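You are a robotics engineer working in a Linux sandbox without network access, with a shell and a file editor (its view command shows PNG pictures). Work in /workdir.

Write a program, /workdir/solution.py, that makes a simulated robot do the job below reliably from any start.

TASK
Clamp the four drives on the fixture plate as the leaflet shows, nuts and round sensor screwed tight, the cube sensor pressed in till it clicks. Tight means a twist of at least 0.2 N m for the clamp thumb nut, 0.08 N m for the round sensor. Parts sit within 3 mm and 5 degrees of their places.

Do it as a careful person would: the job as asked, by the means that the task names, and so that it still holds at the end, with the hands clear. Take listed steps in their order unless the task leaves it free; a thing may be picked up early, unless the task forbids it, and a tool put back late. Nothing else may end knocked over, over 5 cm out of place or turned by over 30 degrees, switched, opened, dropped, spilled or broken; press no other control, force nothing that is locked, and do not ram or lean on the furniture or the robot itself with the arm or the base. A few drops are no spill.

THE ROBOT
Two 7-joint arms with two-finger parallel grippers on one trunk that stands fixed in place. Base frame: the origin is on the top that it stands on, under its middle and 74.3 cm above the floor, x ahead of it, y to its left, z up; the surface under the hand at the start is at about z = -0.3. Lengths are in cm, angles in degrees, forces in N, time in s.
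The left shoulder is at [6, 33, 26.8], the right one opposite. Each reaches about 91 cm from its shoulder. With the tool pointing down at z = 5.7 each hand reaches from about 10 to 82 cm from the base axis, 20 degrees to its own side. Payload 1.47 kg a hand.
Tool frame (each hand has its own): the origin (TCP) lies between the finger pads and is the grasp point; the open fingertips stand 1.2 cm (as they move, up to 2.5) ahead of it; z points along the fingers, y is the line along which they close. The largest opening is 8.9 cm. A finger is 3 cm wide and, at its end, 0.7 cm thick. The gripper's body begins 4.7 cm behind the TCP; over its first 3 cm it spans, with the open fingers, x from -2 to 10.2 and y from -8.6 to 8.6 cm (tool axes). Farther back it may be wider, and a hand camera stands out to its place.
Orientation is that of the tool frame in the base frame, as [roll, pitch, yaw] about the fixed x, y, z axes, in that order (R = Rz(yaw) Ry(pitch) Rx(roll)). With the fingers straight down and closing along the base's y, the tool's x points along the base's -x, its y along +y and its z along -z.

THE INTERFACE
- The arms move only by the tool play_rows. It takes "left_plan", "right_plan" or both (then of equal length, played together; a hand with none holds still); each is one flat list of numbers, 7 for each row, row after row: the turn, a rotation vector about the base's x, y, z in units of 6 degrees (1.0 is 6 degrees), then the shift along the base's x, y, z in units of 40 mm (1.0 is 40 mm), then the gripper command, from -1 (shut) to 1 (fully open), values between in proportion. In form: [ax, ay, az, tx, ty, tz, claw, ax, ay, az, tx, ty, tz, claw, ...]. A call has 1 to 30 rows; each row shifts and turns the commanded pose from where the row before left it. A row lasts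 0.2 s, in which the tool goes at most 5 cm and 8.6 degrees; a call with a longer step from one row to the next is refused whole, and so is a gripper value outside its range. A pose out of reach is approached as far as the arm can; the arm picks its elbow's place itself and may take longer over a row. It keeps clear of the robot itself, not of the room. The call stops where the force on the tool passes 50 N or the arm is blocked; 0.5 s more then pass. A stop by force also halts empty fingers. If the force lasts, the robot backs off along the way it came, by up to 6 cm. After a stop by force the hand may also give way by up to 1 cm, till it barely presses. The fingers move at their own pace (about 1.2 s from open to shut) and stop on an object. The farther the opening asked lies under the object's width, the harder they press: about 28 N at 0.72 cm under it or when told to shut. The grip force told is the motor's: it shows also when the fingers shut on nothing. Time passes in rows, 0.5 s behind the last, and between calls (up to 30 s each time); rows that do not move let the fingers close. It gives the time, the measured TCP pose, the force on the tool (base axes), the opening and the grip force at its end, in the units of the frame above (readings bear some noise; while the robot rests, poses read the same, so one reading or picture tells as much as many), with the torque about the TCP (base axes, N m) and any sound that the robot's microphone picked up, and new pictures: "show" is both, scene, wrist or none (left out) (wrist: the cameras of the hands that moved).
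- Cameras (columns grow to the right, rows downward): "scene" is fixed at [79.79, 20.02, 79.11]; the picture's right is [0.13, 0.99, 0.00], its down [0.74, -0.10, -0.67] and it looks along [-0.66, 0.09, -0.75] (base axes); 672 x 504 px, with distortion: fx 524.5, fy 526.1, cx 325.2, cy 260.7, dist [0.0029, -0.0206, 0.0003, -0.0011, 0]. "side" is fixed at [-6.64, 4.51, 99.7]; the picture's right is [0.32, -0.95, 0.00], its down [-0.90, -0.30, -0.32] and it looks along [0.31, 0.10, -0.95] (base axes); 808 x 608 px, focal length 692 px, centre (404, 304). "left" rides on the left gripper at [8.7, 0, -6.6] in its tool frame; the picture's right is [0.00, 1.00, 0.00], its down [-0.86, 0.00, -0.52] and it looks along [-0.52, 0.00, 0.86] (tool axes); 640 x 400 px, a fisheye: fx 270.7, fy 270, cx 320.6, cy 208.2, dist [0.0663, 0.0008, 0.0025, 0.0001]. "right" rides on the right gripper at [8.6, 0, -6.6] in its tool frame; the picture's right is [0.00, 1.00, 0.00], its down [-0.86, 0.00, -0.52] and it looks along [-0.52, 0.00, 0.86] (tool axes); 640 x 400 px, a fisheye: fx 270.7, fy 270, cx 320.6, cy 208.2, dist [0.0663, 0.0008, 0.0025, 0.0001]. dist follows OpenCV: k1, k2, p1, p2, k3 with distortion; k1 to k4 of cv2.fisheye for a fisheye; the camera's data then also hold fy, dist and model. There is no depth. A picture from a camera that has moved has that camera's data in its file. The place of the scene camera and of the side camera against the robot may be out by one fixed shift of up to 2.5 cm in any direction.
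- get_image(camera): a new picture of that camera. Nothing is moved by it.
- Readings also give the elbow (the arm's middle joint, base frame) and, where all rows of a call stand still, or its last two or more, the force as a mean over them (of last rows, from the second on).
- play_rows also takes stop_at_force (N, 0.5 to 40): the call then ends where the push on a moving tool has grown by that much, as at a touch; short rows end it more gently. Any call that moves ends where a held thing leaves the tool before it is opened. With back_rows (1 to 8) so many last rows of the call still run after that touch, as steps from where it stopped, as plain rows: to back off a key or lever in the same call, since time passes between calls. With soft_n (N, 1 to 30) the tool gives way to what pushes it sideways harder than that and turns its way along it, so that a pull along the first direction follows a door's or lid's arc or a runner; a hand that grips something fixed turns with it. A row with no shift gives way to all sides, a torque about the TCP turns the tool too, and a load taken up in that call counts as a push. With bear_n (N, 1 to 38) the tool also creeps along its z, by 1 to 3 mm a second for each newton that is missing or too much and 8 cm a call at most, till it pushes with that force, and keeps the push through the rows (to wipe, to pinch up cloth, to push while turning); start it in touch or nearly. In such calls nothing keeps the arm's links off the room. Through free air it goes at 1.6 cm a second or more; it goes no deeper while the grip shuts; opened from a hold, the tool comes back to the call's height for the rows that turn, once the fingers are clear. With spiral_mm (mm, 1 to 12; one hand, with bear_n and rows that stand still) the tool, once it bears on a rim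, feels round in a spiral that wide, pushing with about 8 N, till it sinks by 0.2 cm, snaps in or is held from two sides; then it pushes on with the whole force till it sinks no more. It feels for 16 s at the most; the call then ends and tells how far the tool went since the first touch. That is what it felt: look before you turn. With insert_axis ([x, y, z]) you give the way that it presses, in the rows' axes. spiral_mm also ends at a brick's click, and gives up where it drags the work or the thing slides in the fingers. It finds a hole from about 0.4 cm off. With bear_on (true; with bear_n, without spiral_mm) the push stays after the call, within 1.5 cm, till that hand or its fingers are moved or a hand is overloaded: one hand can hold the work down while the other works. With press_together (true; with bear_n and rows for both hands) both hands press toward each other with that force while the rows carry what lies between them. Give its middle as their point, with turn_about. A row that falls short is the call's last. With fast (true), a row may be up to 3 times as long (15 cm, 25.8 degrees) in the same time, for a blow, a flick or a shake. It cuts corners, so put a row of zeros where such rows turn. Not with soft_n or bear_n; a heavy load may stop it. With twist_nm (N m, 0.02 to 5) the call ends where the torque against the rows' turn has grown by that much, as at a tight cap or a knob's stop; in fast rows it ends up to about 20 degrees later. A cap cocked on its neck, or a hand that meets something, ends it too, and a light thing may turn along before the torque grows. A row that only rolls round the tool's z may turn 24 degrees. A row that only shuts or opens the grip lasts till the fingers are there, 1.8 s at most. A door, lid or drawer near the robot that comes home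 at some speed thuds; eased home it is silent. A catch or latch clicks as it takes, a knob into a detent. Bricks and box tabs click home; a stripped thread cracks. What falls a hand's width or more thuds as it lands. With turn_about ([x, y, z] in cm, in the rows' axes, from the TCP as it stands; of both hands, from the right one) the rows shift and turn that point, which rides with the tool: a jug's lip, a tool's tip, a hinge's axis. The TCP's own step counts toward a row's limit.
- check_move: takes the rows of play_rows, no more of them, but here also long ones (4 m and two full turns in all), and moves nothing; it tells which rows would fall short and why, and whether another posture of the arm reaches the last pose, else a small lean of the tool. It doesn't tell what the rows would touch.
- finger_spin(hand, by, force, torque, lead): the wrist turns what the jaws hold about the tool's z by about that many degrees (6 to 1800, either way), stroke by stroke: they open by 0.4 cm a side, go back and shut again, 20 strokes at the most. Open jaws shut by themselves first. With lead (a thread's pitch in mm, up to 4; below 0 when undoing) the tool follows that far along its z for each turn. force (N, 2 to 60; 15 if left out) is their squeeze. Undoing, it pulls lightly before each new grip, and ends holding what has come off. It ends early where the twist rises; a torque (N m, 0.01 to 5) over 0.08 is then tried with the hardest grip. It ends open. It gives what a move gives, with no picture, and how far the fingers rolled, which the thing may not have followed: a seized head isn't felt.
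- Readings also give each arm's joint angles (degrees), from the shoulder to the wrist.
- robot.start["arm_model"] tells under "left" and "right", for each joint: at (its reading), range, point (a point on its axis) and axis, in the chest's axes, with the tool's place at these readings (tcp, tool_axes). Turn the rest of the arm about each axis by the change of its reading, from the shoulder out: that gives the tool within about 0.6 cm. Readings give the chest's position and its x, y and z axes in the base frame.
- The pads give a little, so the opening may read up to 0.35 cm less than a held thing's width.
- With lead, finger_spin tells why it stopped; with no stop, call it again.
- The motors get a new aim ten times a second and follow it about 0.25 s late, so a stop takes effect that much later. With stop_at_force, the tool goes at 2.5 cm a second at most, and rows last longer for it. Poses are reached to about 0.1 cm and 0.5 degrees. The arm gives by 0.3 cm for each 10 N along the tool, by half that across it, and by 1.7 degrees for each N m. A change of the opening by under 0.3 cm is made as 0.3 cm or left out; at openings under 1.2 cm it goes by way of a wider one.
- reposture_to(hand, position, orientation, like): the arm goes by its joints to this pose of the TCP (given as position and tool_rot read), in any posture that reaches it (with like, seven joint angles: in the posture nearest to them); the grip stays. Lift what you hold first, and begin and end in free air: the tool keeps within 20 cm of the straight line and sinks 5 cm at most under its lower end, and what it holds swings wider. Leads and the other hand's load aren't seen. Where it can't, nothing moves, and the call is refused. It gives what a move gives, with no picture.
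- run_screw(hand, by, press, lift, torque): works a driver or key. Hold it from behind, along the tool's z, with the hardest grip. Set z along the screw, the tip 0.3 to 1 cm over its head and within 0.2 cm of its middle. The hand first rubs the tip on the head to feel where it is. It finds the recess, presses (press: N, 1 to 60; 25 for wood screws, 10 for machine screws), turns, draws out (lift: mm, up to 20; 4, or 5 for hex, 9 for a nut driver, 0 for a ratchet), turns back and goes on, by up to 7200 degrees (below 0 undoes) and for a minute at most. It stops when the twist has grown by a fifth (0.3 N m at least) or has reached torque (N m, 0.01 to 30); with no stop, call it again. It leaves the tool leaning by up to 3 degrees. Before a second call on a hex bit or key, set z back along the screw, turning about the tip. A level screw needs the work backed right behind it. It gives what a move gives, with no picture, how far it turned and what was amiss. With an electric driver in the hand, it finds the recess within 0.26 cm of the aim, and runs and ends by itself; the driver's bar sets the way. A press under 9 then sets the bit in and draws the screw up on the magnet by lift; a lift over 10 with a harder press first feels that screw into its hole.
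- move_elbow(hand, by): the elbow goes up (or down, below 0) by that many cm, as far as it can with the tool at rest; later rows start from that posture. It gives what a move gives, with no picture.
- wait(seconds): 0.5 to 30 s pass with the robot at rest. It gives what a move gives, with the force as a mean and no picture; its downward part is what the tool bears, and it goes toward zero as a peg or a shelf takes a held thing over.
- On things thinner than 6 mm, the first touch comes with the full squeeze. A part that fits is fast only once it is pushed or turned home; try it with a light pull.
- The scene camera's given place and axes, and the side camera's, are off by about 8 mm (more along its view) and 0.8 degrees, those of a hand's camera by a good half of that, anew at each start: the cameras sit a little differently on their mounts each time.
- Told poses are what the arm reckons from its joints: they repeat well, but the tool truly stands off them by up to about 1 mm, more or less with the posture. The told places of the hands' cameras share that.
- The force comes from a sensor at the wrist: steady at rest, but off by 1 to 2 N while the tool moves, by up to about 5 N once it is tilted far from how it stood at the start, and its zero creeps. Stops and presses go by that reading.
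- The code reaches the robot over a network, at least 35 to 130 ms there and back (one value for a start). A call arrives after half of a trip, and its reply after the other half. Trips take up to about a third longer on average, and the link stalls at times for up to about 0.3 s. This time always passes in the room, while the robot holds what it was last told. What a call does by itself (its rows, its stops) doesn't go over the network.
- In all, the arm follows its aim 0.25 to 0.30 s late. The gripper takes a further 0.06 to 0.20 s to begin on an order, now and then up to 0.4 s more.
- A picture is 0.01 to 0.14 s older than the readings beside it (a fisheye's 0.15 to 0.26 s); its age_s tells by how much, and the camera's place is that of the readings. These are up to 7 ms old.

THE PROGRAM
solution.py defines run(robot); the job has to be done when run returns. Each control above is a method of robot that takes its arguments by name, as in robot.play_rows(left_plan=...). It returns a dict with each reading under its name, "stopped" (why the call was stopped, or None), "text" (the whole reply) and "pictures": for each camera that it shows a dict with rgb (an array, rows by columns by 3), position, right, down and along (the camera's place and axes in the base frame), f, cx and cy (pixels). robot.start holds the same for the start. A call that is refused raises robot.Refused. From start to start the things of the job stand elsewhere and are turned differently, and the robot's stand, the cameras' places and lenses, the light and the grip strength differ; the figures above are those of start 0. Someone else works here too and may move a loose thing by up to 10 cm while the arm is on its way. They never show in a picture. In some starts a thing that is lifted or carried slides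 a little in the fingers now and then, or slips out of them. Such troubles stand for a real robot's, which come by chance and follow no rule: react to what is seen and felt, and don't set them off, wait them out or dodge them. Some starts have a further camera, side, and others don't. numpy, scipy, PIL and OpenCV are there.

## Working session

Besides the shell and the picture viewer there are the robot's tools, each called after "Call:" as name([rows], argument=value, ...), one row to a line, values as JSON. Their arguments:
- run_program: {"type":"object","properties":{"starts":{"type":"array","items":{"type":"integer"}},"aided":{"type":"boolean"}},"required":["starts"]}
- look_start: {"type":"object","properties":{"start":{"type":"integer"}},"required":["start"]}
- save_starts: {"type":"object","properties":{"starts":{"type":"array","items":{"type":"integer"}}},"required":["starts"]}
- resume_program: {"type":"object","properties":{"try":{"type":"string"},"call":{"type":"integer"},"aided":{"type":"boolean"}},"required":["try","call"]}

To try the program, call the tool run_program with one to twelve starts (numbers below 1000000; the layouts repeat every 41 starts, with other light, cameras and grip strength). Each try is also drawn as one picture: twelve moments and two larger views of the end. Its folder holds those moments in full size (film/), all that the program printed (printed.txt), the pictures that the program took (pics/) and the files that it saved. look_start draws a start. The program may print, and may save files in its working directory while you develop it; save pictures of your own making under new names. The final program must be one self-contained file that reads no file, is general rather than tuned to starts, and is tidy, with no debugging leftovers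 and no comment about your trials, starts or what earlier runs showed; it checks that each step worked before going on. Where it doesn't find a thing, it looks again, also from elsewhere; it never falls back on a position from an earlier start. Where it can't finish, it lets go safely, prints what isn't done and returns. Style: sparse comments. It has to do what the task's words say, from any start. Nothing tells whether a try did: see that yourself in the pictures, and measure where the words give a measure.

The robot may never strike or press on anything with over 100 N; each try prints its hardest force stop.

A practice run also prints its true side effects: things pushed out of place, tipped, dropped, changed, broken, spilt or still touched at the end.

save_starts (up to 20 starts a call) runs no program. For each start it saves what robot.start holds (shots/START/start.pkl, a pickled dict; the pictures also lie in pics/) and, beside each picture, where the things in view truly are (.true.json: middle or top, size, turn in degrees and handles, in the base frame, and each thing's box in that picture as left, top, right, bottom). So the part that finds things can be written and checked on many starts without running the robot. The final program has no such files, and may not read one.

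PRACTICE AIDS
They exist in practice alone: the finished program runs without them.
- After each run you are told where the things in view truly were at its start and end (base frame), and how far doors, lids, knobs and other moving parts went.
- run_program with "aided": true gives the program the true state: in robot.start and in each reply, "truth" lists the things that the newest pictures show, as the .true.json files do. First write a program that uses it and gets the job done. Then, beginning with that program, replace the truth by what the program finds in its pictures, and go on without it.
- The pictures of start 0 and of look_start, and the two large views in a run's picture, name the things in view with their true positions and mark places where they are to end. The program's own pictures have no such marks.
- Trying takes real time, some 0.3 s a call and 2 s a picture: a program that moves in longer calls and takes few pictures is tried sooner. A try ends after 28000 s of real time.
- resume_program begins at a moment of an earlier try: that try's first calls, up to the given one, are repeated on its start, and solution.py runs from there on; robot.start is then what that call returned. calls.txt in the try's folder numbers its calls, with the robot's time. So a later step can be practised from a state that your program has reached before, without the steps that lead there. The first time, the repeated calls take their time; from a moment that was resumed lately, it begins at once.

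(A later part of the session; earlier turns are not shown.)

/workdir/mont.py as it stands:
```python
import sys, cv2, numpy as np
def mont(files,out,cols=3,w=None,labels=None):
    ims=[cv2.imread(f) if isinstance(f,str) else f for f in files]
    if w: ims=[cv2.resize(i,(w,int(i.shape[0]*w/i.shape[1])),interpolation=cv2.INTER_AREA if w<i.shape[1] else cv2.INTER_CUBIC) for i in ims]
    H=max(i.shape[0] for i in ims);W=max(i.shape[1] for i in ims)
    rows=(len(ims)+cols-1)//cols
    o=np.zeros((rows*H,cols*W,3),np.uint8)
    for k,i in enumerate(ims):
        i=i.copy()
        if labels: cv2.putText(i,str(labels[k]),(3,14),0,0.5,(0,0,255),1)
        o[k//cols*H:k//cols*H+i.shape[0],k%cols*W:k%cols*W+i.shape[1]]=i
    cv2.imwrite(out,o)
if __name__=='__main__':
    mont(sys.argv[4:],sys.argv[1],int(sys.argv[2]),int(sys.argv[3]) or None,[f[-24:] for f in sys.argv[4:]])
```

View /workdir/v/l0.png

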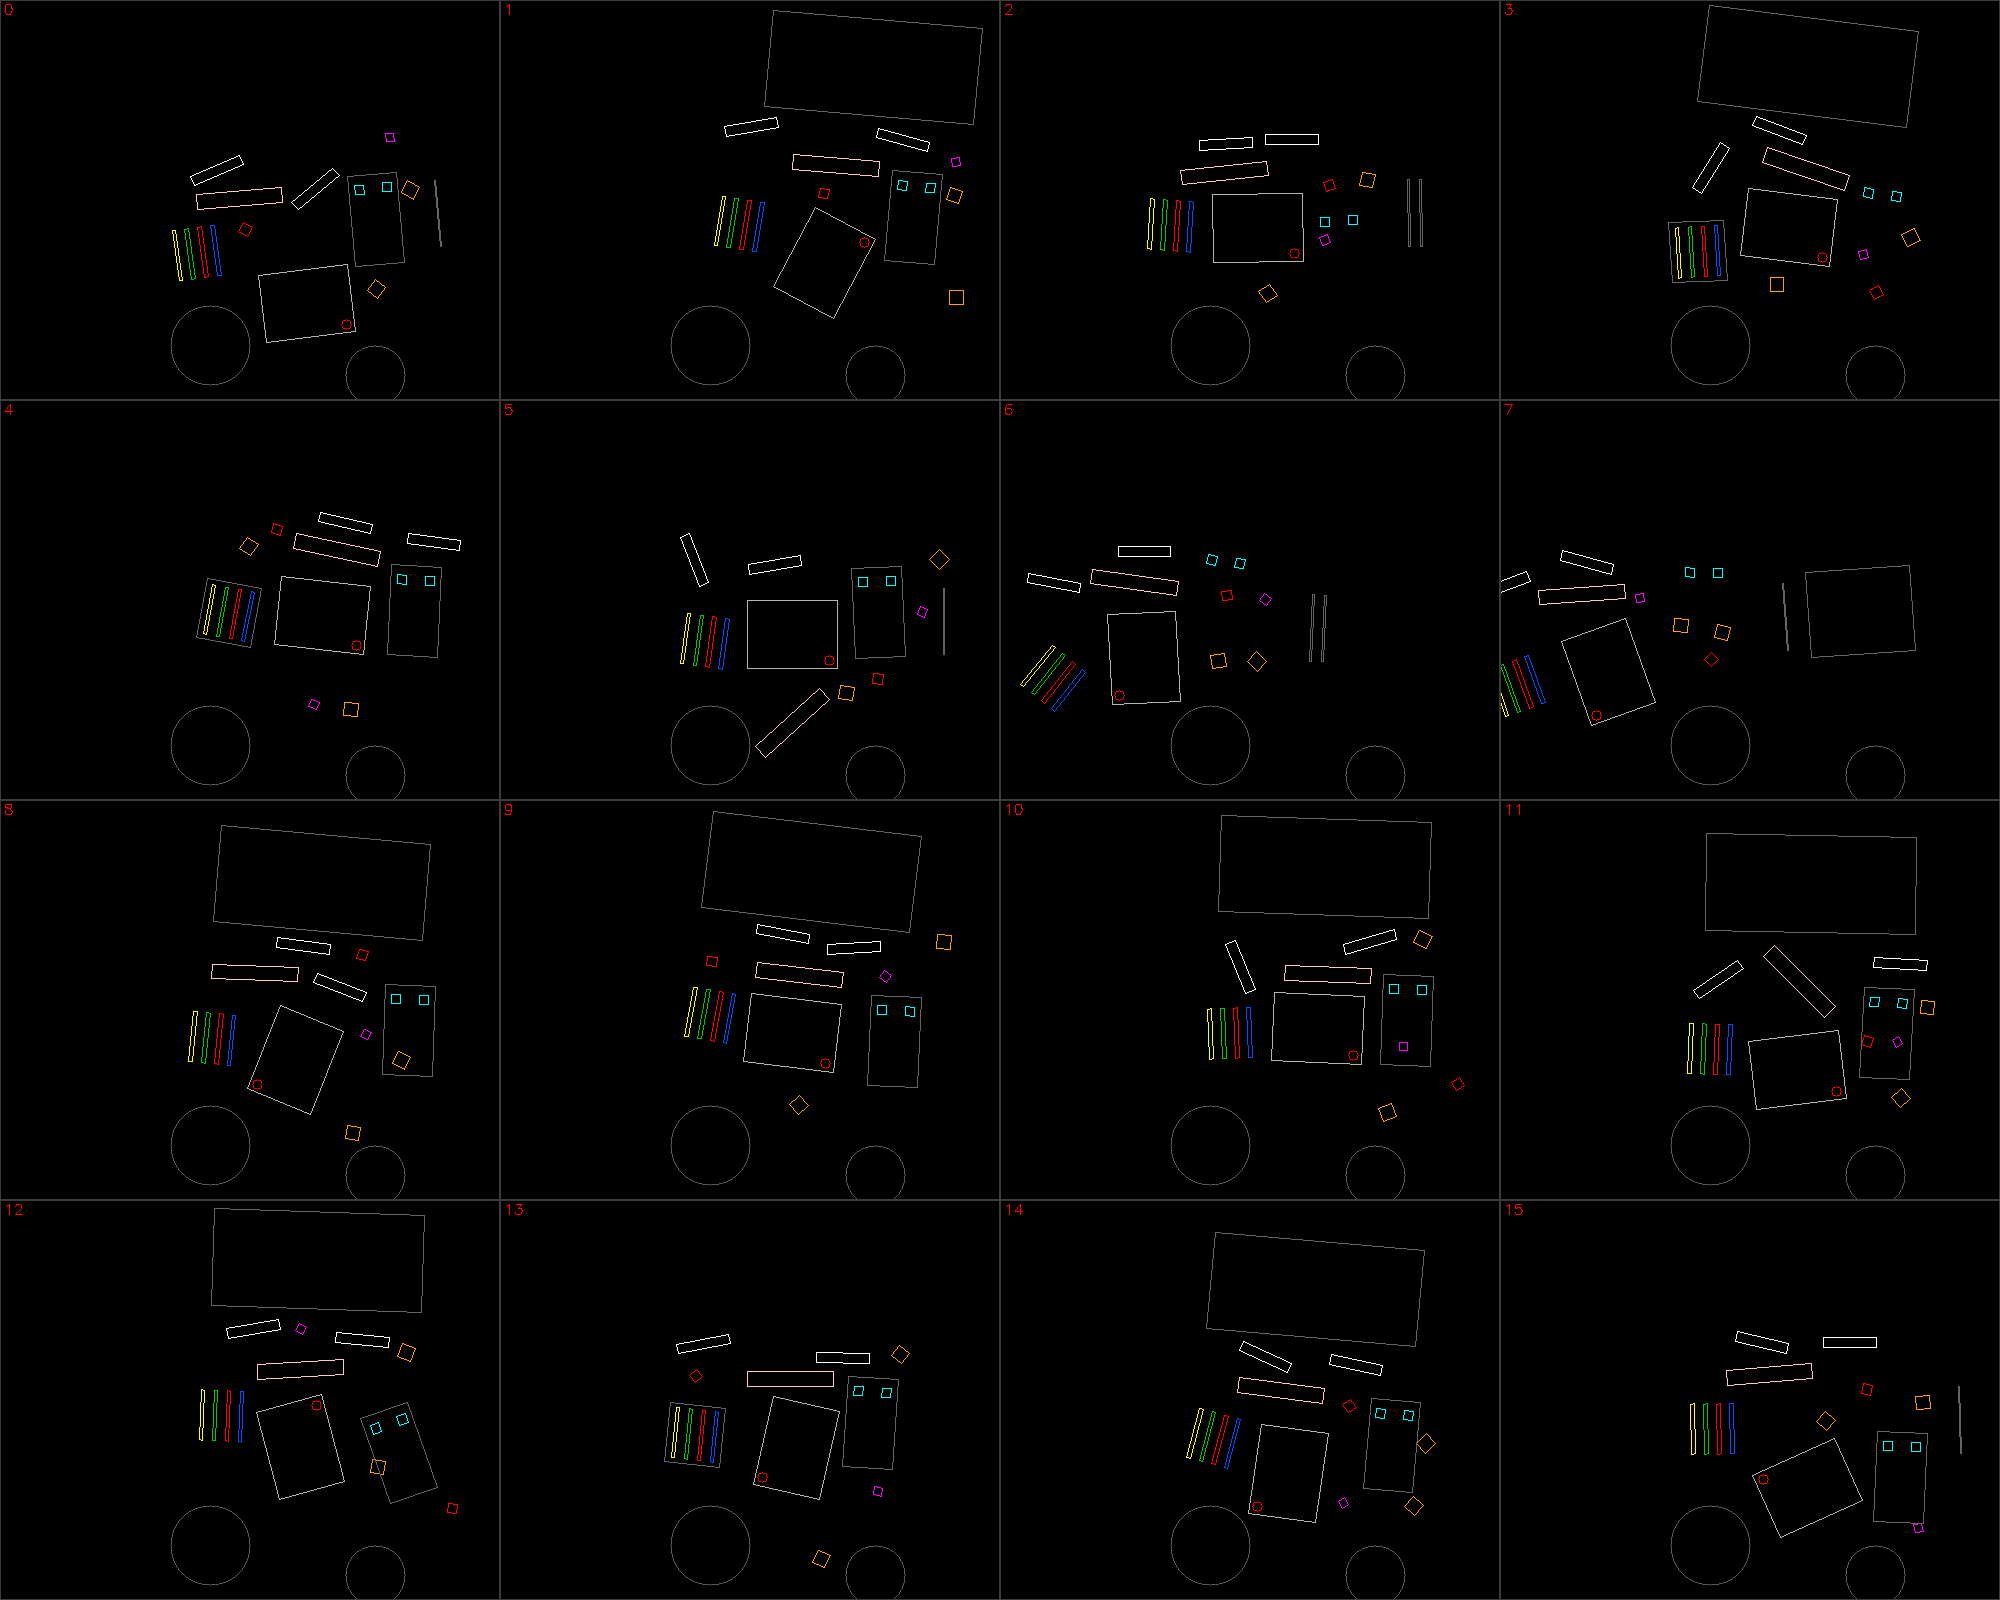

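View /workdir/v/l1.png

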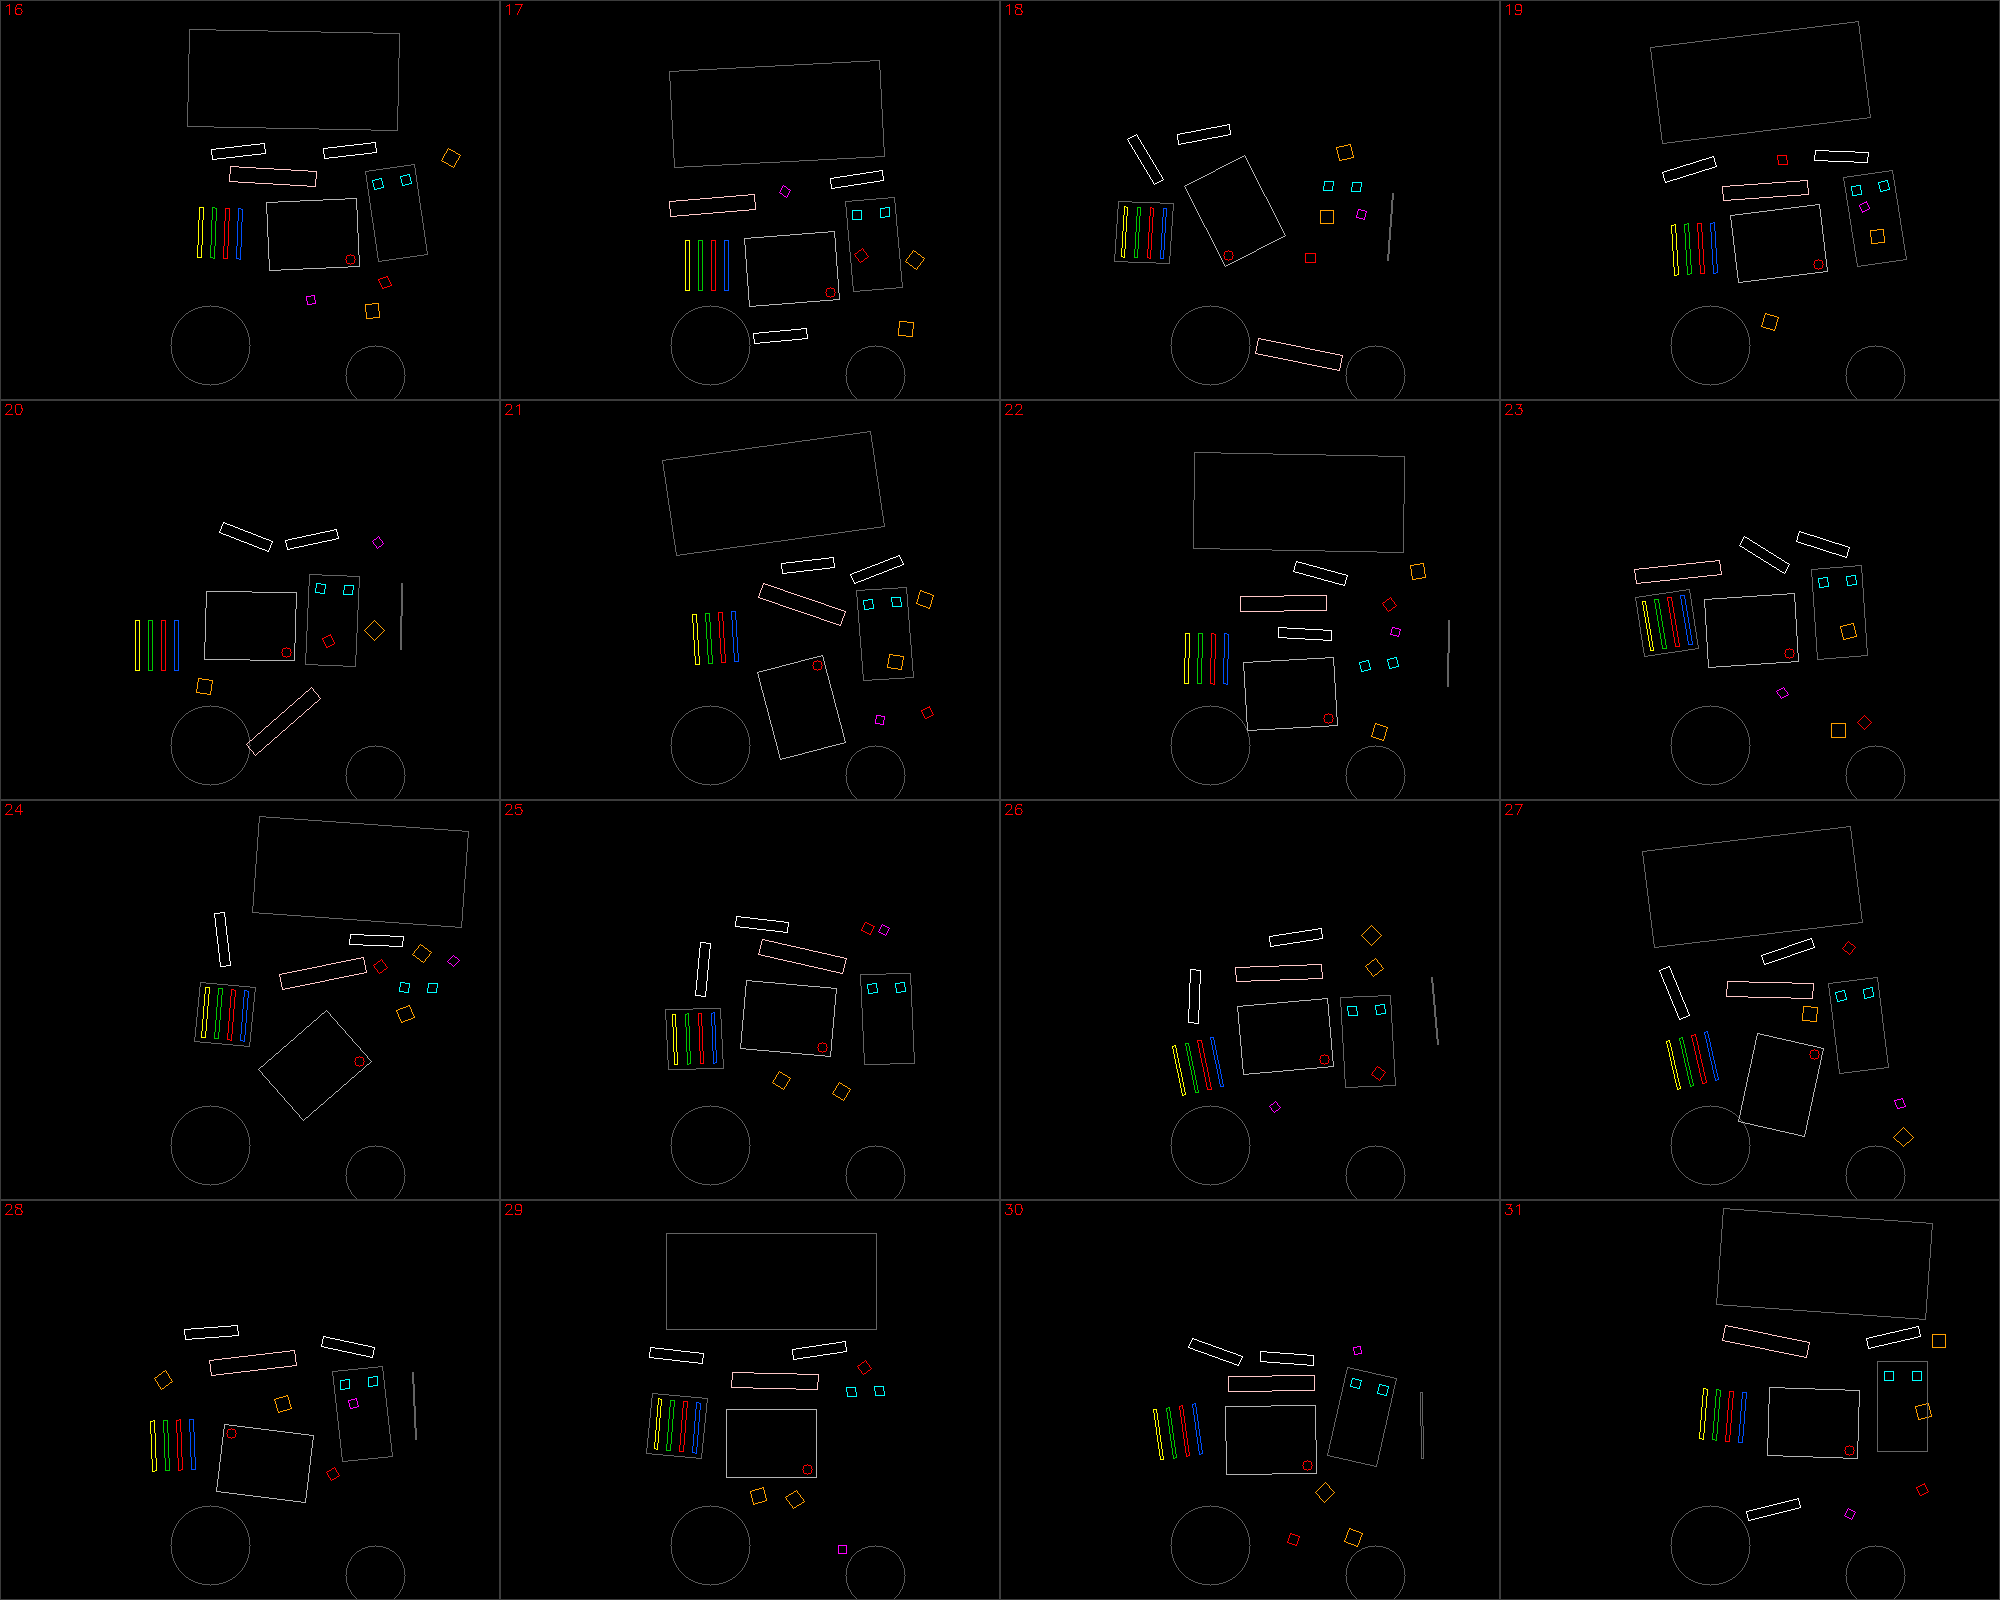

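```bash
cd /workdir && cat > base0.py <<'E'
import numpy as np, cv2, json, pickle, time
from scipy.spatial.transform import Rotation as Rot

def rot(axis, deg):
    a=np.asarray(axis,float); return Rot.from_rotvec(a/np.linalg.norm(a)*np.radians(deg)).as_matrix()
def Rz(d): return rot([0,0,1],d)
DOWN=np.diag([-1.,1,-1])
class H:
    def __init__(s,robot):
        s.r=robot; s.last=robot.start; s.claw={'left':1.,'right':1.}; s.n=0
        for h in s.claw:
            if s.last[h+'_gripper_width']<8: s.claw[h]=-1 if s.last[h+'_gripper_force']>5 else s.last[h+'_gripper_width']/8.9*2-1
    def pose(s,h):
        return np.array(s.last[h+'_position'],float), Rot.from_euler('xyz',s.last[h+'_tool_rot'],degrees=True).as_matrix()
    def call(s,name,**k):
        r=getattr(s.r,name)(**k)
        if 'left_position' in r or 'right_position' in r:
            s.last={**s.last,**r}
        return r
    def rows(s,h,p,R,v=4.,w=8.,claw=None):
        p0,R0=s.pose(h)
        if R is None: R=R0
        if p is None: p=p0
        rv=Rot.from_matrix(R@R0.T).as_rotvec(degrees=True); d=np.asarray(p,float)-p0
        n=int(max(1,np.ceil(np.linalg.norm(d)/v),np.ceil(np.linalg.norm(rv)/w)))
        if claw is not None: s.claw[h]=claw
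        return [[*(rv/n/6),*(d/n/4),s.claw[h]]]*n
    def go(s,h,p,R=None,v=4.,w=8.,claw=None,**k):
        rows=s.rows(h,p,R,v,w,claw)
        for i in range(0,len(rows),30):
            r=s.call('play_rows',**{h+'_plan':[float(x) for q in rows[i:i+30] for x in q]},**k)
            if r['stopped']: break
        s.rep(h,r,'go')
        return r
    def rep(s,h,r,tag=''):
        L=s.last
        print(tag,h,L['time_s'],L[h+'_position'],L[h+'_tool_rot'],'F',L[h+'_wrist_force'],'T',L[h+'_wrist_torque'],'w',L[h+'_gripper_width'],L[h+'_gripper_force'],'q',L[h+'_joint angles'],r.get('stopped'))
    def grip(s,h,w,n=1):
        s.claw[h]=float(np.clip(w/8.9*2-1,-1,1))
        r=s.call('play_rows',**{h+'_plan':[0,0,0,0,0,0,s.claw[h]]*n}); s.rep(h,r,'grip %.2f'%w); return r
    def pic(s,h):
        r=s.r.get_image(camera=h); return r['pictures'][h]
CAMP=np.array([8.65,0,-6.6]); CAMR=np.array([[0,1,0],[-.857,0,-.515],[-.515,0,.857]]).T
def view(target,dirn,dist,down_hint):
    z=np.asarray(dirn,float); z/=np.linalg.norm(z)
    y=np.asarray(down_hint,float); y=y-z*(y@z); y/=np.linalg.norm(y)
    Rc=np.c_[np.cross(y,z),y,z]
    R=Rot.from_matrix(Rc@CAMR.T).as_matrix()
    return np.asarray(target)-z*dist-R@CAMP,R
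E
cat base0.py > solution.py; cat >> solution.py <<'E'
def run(robot):
    b=H(robot); h='left'
    print(robot.start.keys()); print(robot.start['truth'])
    t0=time.process_time(); a=np.random.rand(1000,1000); a@a; print('cpu',time.process_time()-t0)
    import os; print(os.cpu_count())
    try:
        import torch; print('torch')
    except Exception as e: print(e)
    Y=Rz(-7); c=np.array([60.6,12.7,0])
    n=Y@np.array([.85,0,-.52])
    b.go(h,[35,30,30])
    for zz,xx in ((20,2),(12,-3),(5,-7)):
        for yy in (14,5,-5,-14):
            p,R=view(c+Y@[xx,yy,zz+3],n,18,[1,0,1])
            r=b.go(h,p,R); b.pic(h)
    print(r['text']); print(r.keys())
    b.go(h,[35,20,30],DOWN)
    r=robot.get_image(camera='left'); print(r['text'],r.keys())
E
```

```text
(no output)
```

Call:
run_program(starts=[9], aided=true)

```text
start 9: the program ran to its end; ended at 25 s after 27 calls; force stops 0; side effects: none; picture: runs/004_start9/film.png
truly, at the start (base frame, cm): fixture plate middle [28.4, 16.5, 5.0], turned -97.0 degrees; comb block middle [48.2, 18.4, 0.8], turned -101.0 degrees; comb block middle [45.4, 4.2, 0.8], turned -87.0 degrees; red test drive middle [31.7, 31.6, 3.4], turned -100.0 degrees; yellow test drive middle [32.6, 36.8, 3.4], turned -100.0 degrees; blue test drive middle [31.3, 29.1, 3.4], turned -100.0 degrees; green test drive middle [32.2, 34.2, 3.4], turned -100.0 degrees; spacer sleeve middle [33.0, -1.4, 3.6], turned -93.0 degrees; spacer sleeve middle [32.7, -7.0, 3.6], turned -93.0 degrees; clamp bar middle [40.0, 15.1, 0.2], turned -97.0 degrees; clamp thumb nut middle [46.6, -13.8, 0.3], turned 176.0 degrees; clamp thumb nut middle [14.0, 15.2, 0.3], turned -46.0 degrees; round sensor middle [42.7, 32.6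, 0.2], turned 172.0 degrees; cube sensor middle [39.7, -2.1, 0.1], turned -128.0 degrees; drive fixture leaflet middle [60.6, 12.7, 12.6], turned -97.0 degrees; peg board middle [26.7, -3.9, 0.4], turned -93.0 degrees
truly, at the end (base frame, cm): fixture plate middle [28.4, 16.5, 5.0], turned -97.0 degrees; comb block middle [48.2, 18.4, 0.8], turned -101.0 degrees; comb block middle [45.4, 4.2, 0.8], turned -87.0 degrees; red test drive middle [31.7, 31.6, 3.4], turned -100.0 degrees; yellow test drive middle [32.6, 36.8, 3.4], turned -100.0 degrees; blue test drive middle [31.3, 29.1, 3.4], turned -100.0 degrees; green test drive middle [32.2, 34.2, 3.4], turned -100.0 degrees; spacer sleeve middle [33.0, -1.4, 3.6], turned -93.0 degrees; spacer sleeve middle [32.7, -7.0, 3.6], turned -93.0 degrees; clamp bar middle [40.0, 15.1, 0.2], turned -97.0 degrees; clamp thumb nut middle [46.6, -13.8, 0.3], turned 176.0 degrees; clamp thumb nut middle [14.0, 15.2, 0.3], turned -46.0 degrees; round sensor middle [42.7, 32.6, 0.2], turned 172.0 degrees; cube sensor middle [39.7, -2.1, 0.1], turned -128.0 degrees; drive fixture leaflet middle [60.6, 12.7, 12.6], turned -97.0 degrees; drive holder middle [31.9, 32.9, 0.5], turned -100.0 degrees
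truly, parts that move: laser marker power switch turns from -7 (shut) to 7 (open) degrees: -7 at the start, -7 to -7 on the way, -7 at the end
8.1, 131.3, 57.1, 38.8, 162.7] None
go left 15.1 [52.97, 11.57, 22.35] [-170.1, 26.3, 179.6] F [7.6, 21.7, -2.5] T [-2.68, 0.75, -1.27] w 8.88 0.1 q [-58.4, -34.8, 78.1, 131.4, 57.2, 38.7, 162.3] None
go left 17.7 [50.52, 27.01, 15.82] [179.5, 28.2, 176.0] F [0.6, -0.7, 0.5] T [0.09, 0.11, 0.04] w 8.88 0.1 q [-59.5, -29.2, 73.4, 148.0, 62.7, 23.2, 139.6] None
go left 19.7 [49.67, 19.52, 15.49] [-175.2, 27.3, 177.6] F [0.9, -0.3, 0.5] T [0.05, 0.15, 0.0] w 8.88 0.1 q [-55.1, -30.5, 77.6, 146.0, 64.7, 25.2, 148.0] None
go left 21.2 [48.4, 9.49, 15.46] [-175.2, 27.3, 177.9] F [0.6, 0.9, 0.4] T [-0.1, 0.12, -0.06] w 8.88 0.0 q [-53.9, -38.4, 87.5, 139.8, 63.2, 28.2, 164.9] None
go left 22.5 [48.05, 6.53, 15.53] [-174.6, 27.9, 178.2] F [-0.9, 1.5, -0.8] T [-0.21, -0.14, -0.06] w 8.88 0.0 q [-53.7, -40.3, 90.0, 137.5, 63.5, 28.5, 168.8] None
time_s: 22.5
left_position: [48.05, 6.53, 15.53]
left_tool_rot: [-174.6, 27.9, 178.2]
left_wrist_force: [-0.9, 1.5, -0.8]
left_wrist_torque: [-0.21, -0.14, -0.06]
left_gripper_width: 8.88
left_gripper_force: 0.0
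left_joint angles: [-53.7, -40.3, 90.0, 137.5, 63.5, 28.5, 168.8]
left_elbow: [-0.99, 14.62, 49.2]
left hand out of reach, approached as far as the arm can: row 2 (row 2: the arm would meet the other arm; short by 3.0 cm and 0.0 degrees)
right_position: [46.3, 2.9, 29.87]
right_tool_rot: [-180.0, 0.0, 179.8]
right_wrist_force: [2.0, -1.7, 0.9]
right_wrist_torque: [0.03, 0.0, -0.06]
right_gripper_width: 8.92
right_gripper_force: 0.1
right_joint angles: [33.9, 12.2, 8.9, 90.4, -1.9, 77.6, -136.7]
right_elbow: [14.9, -26.1, 54.41]
left joints allow a turn about the tool's z of: [360.0, 0.0]
chest position: [0.0, -0.0, 26.8]
chest axes: [[1.0, 0.0, 0.0], [0.0, 1.0, 0.0], [0.0, 0.0, 1.0]]
dict_keys(['stopped', 'text', 'time_s', 'left_position', 'left_tool_rot', 'left_wrist_force', 'left_wrist_torque', 'left_gripper_width', 'left_gripper_force', 'left_joint angles', 'left_elbow', 'left hand out of reach, approached as far as the arm can', 'right_position', 'right_tool_rot', 'right_wrist_force', 'right_wrist_torque', 'right_gripper_width', 'right_gripper_force', 'right_joint angles', 'right_elbow', "left joints allow a turn about the tool's z of", 'chest position', 'chest axes', 'truth', 'pictures'])
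go left 24.5 [35.05, 19.93, 29.97] [179.6, -0.3, 180.0] F [0.1, 0.1, -0.1] T [0.01, 0.01, 0.0] w 8.88 0.0 q [-48.5, -56.3, 46.7, 130.5, 36.9, 94.3, 165.1] None
taken dict_keys(['stopped', 'text', 'taken', 'truth', 'pictures'])
```

```bash
cd /workdir && ls runs/004_start9 runs/004_start9/pics; cut -c1-260 runs/004_start9/printed.txt | head -24; cat runs/004_start9/calls.txt | cut -c1-200| head -5
```

```text
runs/004_start9:
calls.txt
film
film.png
pics
printed.txt
solution.py

runs/004_start9/pics:
000_left.json
000_left.png
000_right.json
000_right.png
000_scene.json
000_scene.png
000_side.json
000_side.png
004_left.json
004_left.png
006_left.json
006_left.png
008_left.json
008_left.png
010_left.json
010_left.png
013_left.json
013_left.png
015_left.json
015_left.png
017_left.json
017_left.png
019_left.json
019_left.png
022_left.json
022_left.png
024_left.json
024_left.png
026_left.json
026_left.png
028_left.json
028_left.png
031_left.json
031_left.png
dict_keys(['stopped', 'text', 'time_s', 'left_position', 'left_tool_rot', 'left_wrist_force', 'left_wrist_torque', 'left_gripper_width', 'left_gripper_force', 'left_joint angles', 'left_elbow', 'right_position', 'right_tool_rot', 'right_wrist_force', 'right_wr
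[{'name': 'fixture plate', 'centre': [28.4, 16.5, 5.0], 'size': [18.0, 13.6, 11.2], 'yaw': -97.0, 'tilt': 0, 'foot_top_z': [-0.7, 10.6]}, {'name': 'comb block', 'centre': [48.2, 18.4, 0.8], 'size': [10.6, 2.0, 3.0], 'yaw': -101.0, 'tilt': 0, 'foot_top_z': [-0.
cpu 0.04129108599999998
2
No module named 'torch'
go left 2.7 [35.02, 30.02, 30.07] [180.0, 0.0, 180.0] F [0.0, -0.3, -0.2] T [0.05, 0.0, 0.0] w 8.88 0.1 q [-44.5, -48.1, 34.3, 136.1, 24.8, 86.9, 158.5] None
go left 5.6 [59.67, 27.25, 30.48] [-175.0, 27.1, 178.1] F [0.8, 0.0, 0.7] T [0.01, 0.16, -0.02] w 8.88 0.1 q [-60.0, -14.9, 60.8, 121.3, 27.0, 41.2, 163.5] None
go left 7.0 [58.65, 18.41, 30.52] [-175.3, 27.5, 177.8] F [0.8, -0.2, 0.1] T [0.03, 0.09, 0.0] w 8.88 0.1 q [-64.9, -24.8, 72.7, 119.6, 35.4, 43.5, 167.9] None
go left 8.4 [57.69, 10.27, 30.5] [-175.1, 27.5, 177.2] F [2.0, 4.5, 0.1] T [-0.18, 0.13, -0.56] w 8.88 0.1 q [-69.2, -37.2, 79.5, 114.2, 47.0, 50.2, 169.5] None
go left 9.4 [57.64, 10.26, 30.51] [-174.8, 27.5, 177.2] F [2.3, 4.2, 0.2] T [-0.15, 0.17, -0.54] w 8.88 0.1 q [-68.9, -37.0, 79.3, 114.4, 47.2, 50.2, 169.3] None
go left 11.3 [54.72, 27.64, 22.53] [-175.3, 27.2, 178.3] F [0.8, -0.5, 0.6] T [0.07, 0.15, 0.02] w 8.88 0.1 q [-64.2, -28.2, 66.7, 136.5, 52.2, 36.8, 145.3] None
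go left 12.7 [53.68, 18.97, 22.53] [-175.1, 27.6, 178.2] F [0.5, -0.2, 0.6] T [0.03, 0.11, 0.0] w 8.88 0.1 q [-59.6, -34.8, 72.4, 135.2, 55.1, 37.7, 155.2] None
go left 14.1 [52.99, 11.6, 22.37] [-170.3, 26.3, 179.7] F [7.7, 21.8, -2.5] T [-2.69, 0.76, -1.26] w 8.88 0.0 q [-58.5, -35.0, 78.1, 131.3, 57.1, 38.8, 162.7] None
go left 15.1 [52.97, 11.57, 22.35] [-170.1, 26.3, 179.6] F [7.6, 21.7, -2.5] T [-2.68, 0.75, -1.27] w 8.88 0.1 q [-58.4, -34.8, 78.1, 131.4, 57.2, 38.7, 162.3] None
go left 17.7 [50.52, 27.01, 15.82] [179.5, 28.2, 176.0] F [0.6, -0.7, 0.5] T [0.09, 0.11, 0.04] w 8.88 0.1 q [-59.5, -29.2, 73.4, 148.0, 62.7, 23.2, 139.6] None
go left 19.7 [49.67, 19.52, 15.49] [-175.2, 27.3, 177.6] F [0.9, -0.3, 0.5] T [0.05, 0.15, 0.0] w 8.88 0.1 q [-55.1, -30.5, 77.6, 146.0, 64.7, 25.2, 148.0] None
go left 21.2 [48.4, 9.49, 15.46] [-175.2, 27.3, 177.9] F [0.6, 0.9, 0.4] T [-0.1, 0.12, -0.06] w 8.88 0.0 q [-53.9, -38.4, 87.5, 139.8, 63.2, 28.2, 164.9] None
go left 22.5 [48.05, 6.53, 15.53] [-174.6, 27.9, 178.2] F [-0.9, 1.5, -0.8] T [-0.21, -0.14, -0.06] w 8.88 0.0 q [-53.7, -40.3, 90.0, 137.5, 63.5, 28.5, 168.8] None
time_s: 22.5
left_position: [48.05, 6.53, 15.53]
left_tool_rot: [-174.6, 27.9, 178.2]
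left_wrist_force: [-0.9, 1.5, -0.8]
left_wrist_torque: [-0.21, -0.14, -0.06]
left_gripper_width: 8.88
1 2.7 s play_rows
2 5.6 s play_rows
3 5.7 s get_image
4 7.0 s play_rows
5 7.1 s get_image
```

View /workdir/runs/004_start9/film.png

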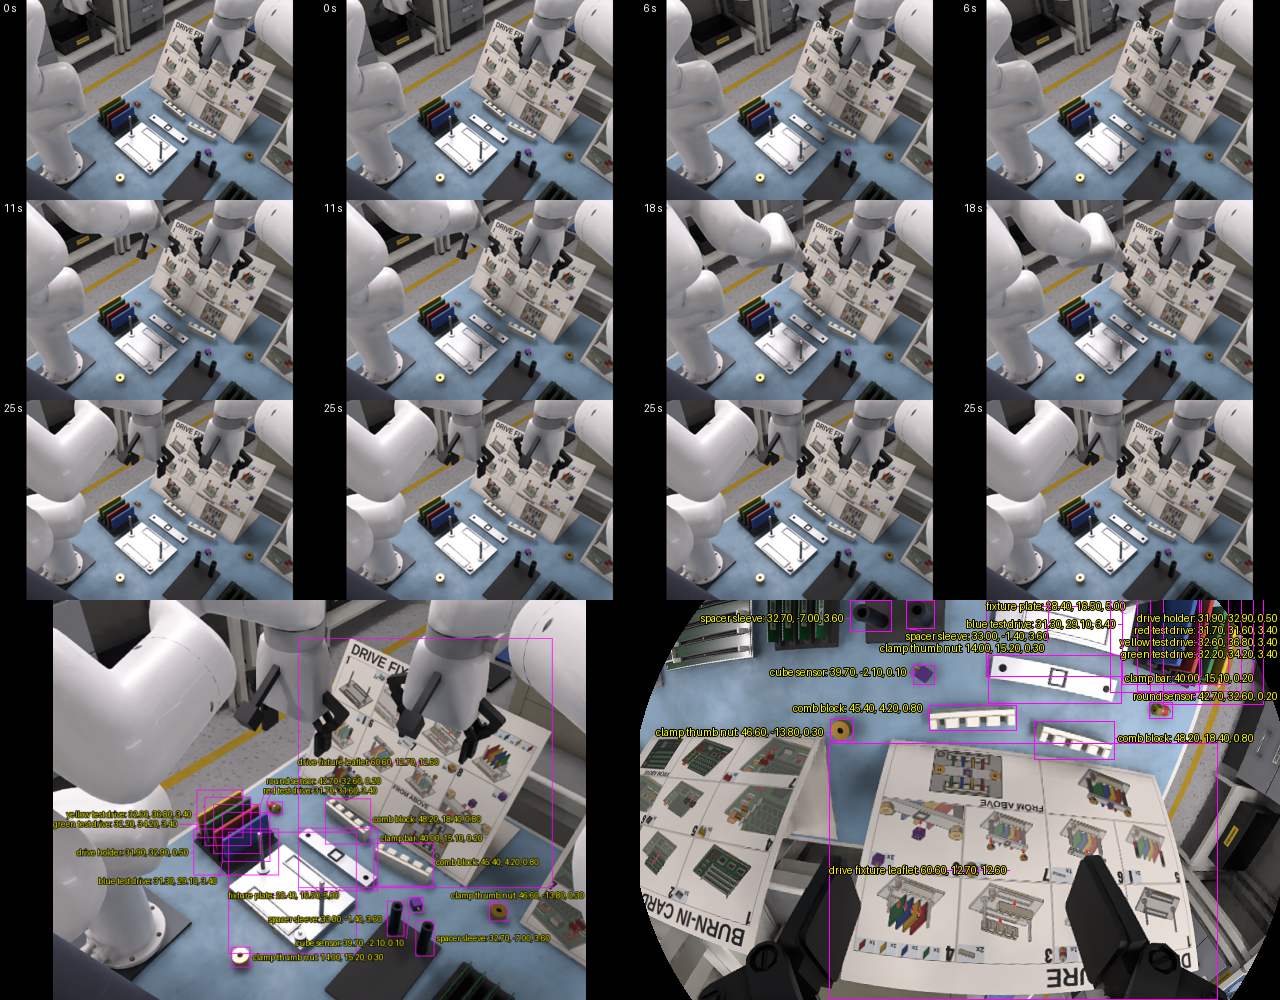

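```bash
cd /workdir && python3 -c "
import cv2
from mont import mont
ims=[cv2.rotate(cv2.imread(f'runs/004_start9/pics/{n:03d}_left.png'),cv2.ROTATE_180)[40:,100:540] for n in (4,6,8,13,15,17,22,24,28)]
mont(ims[:4],'v/a.png',2,1000)
mont([ims[i] for i in (4,5,6,8)],'v/b.png',2,1000)
"
```

```text
(no output)
```

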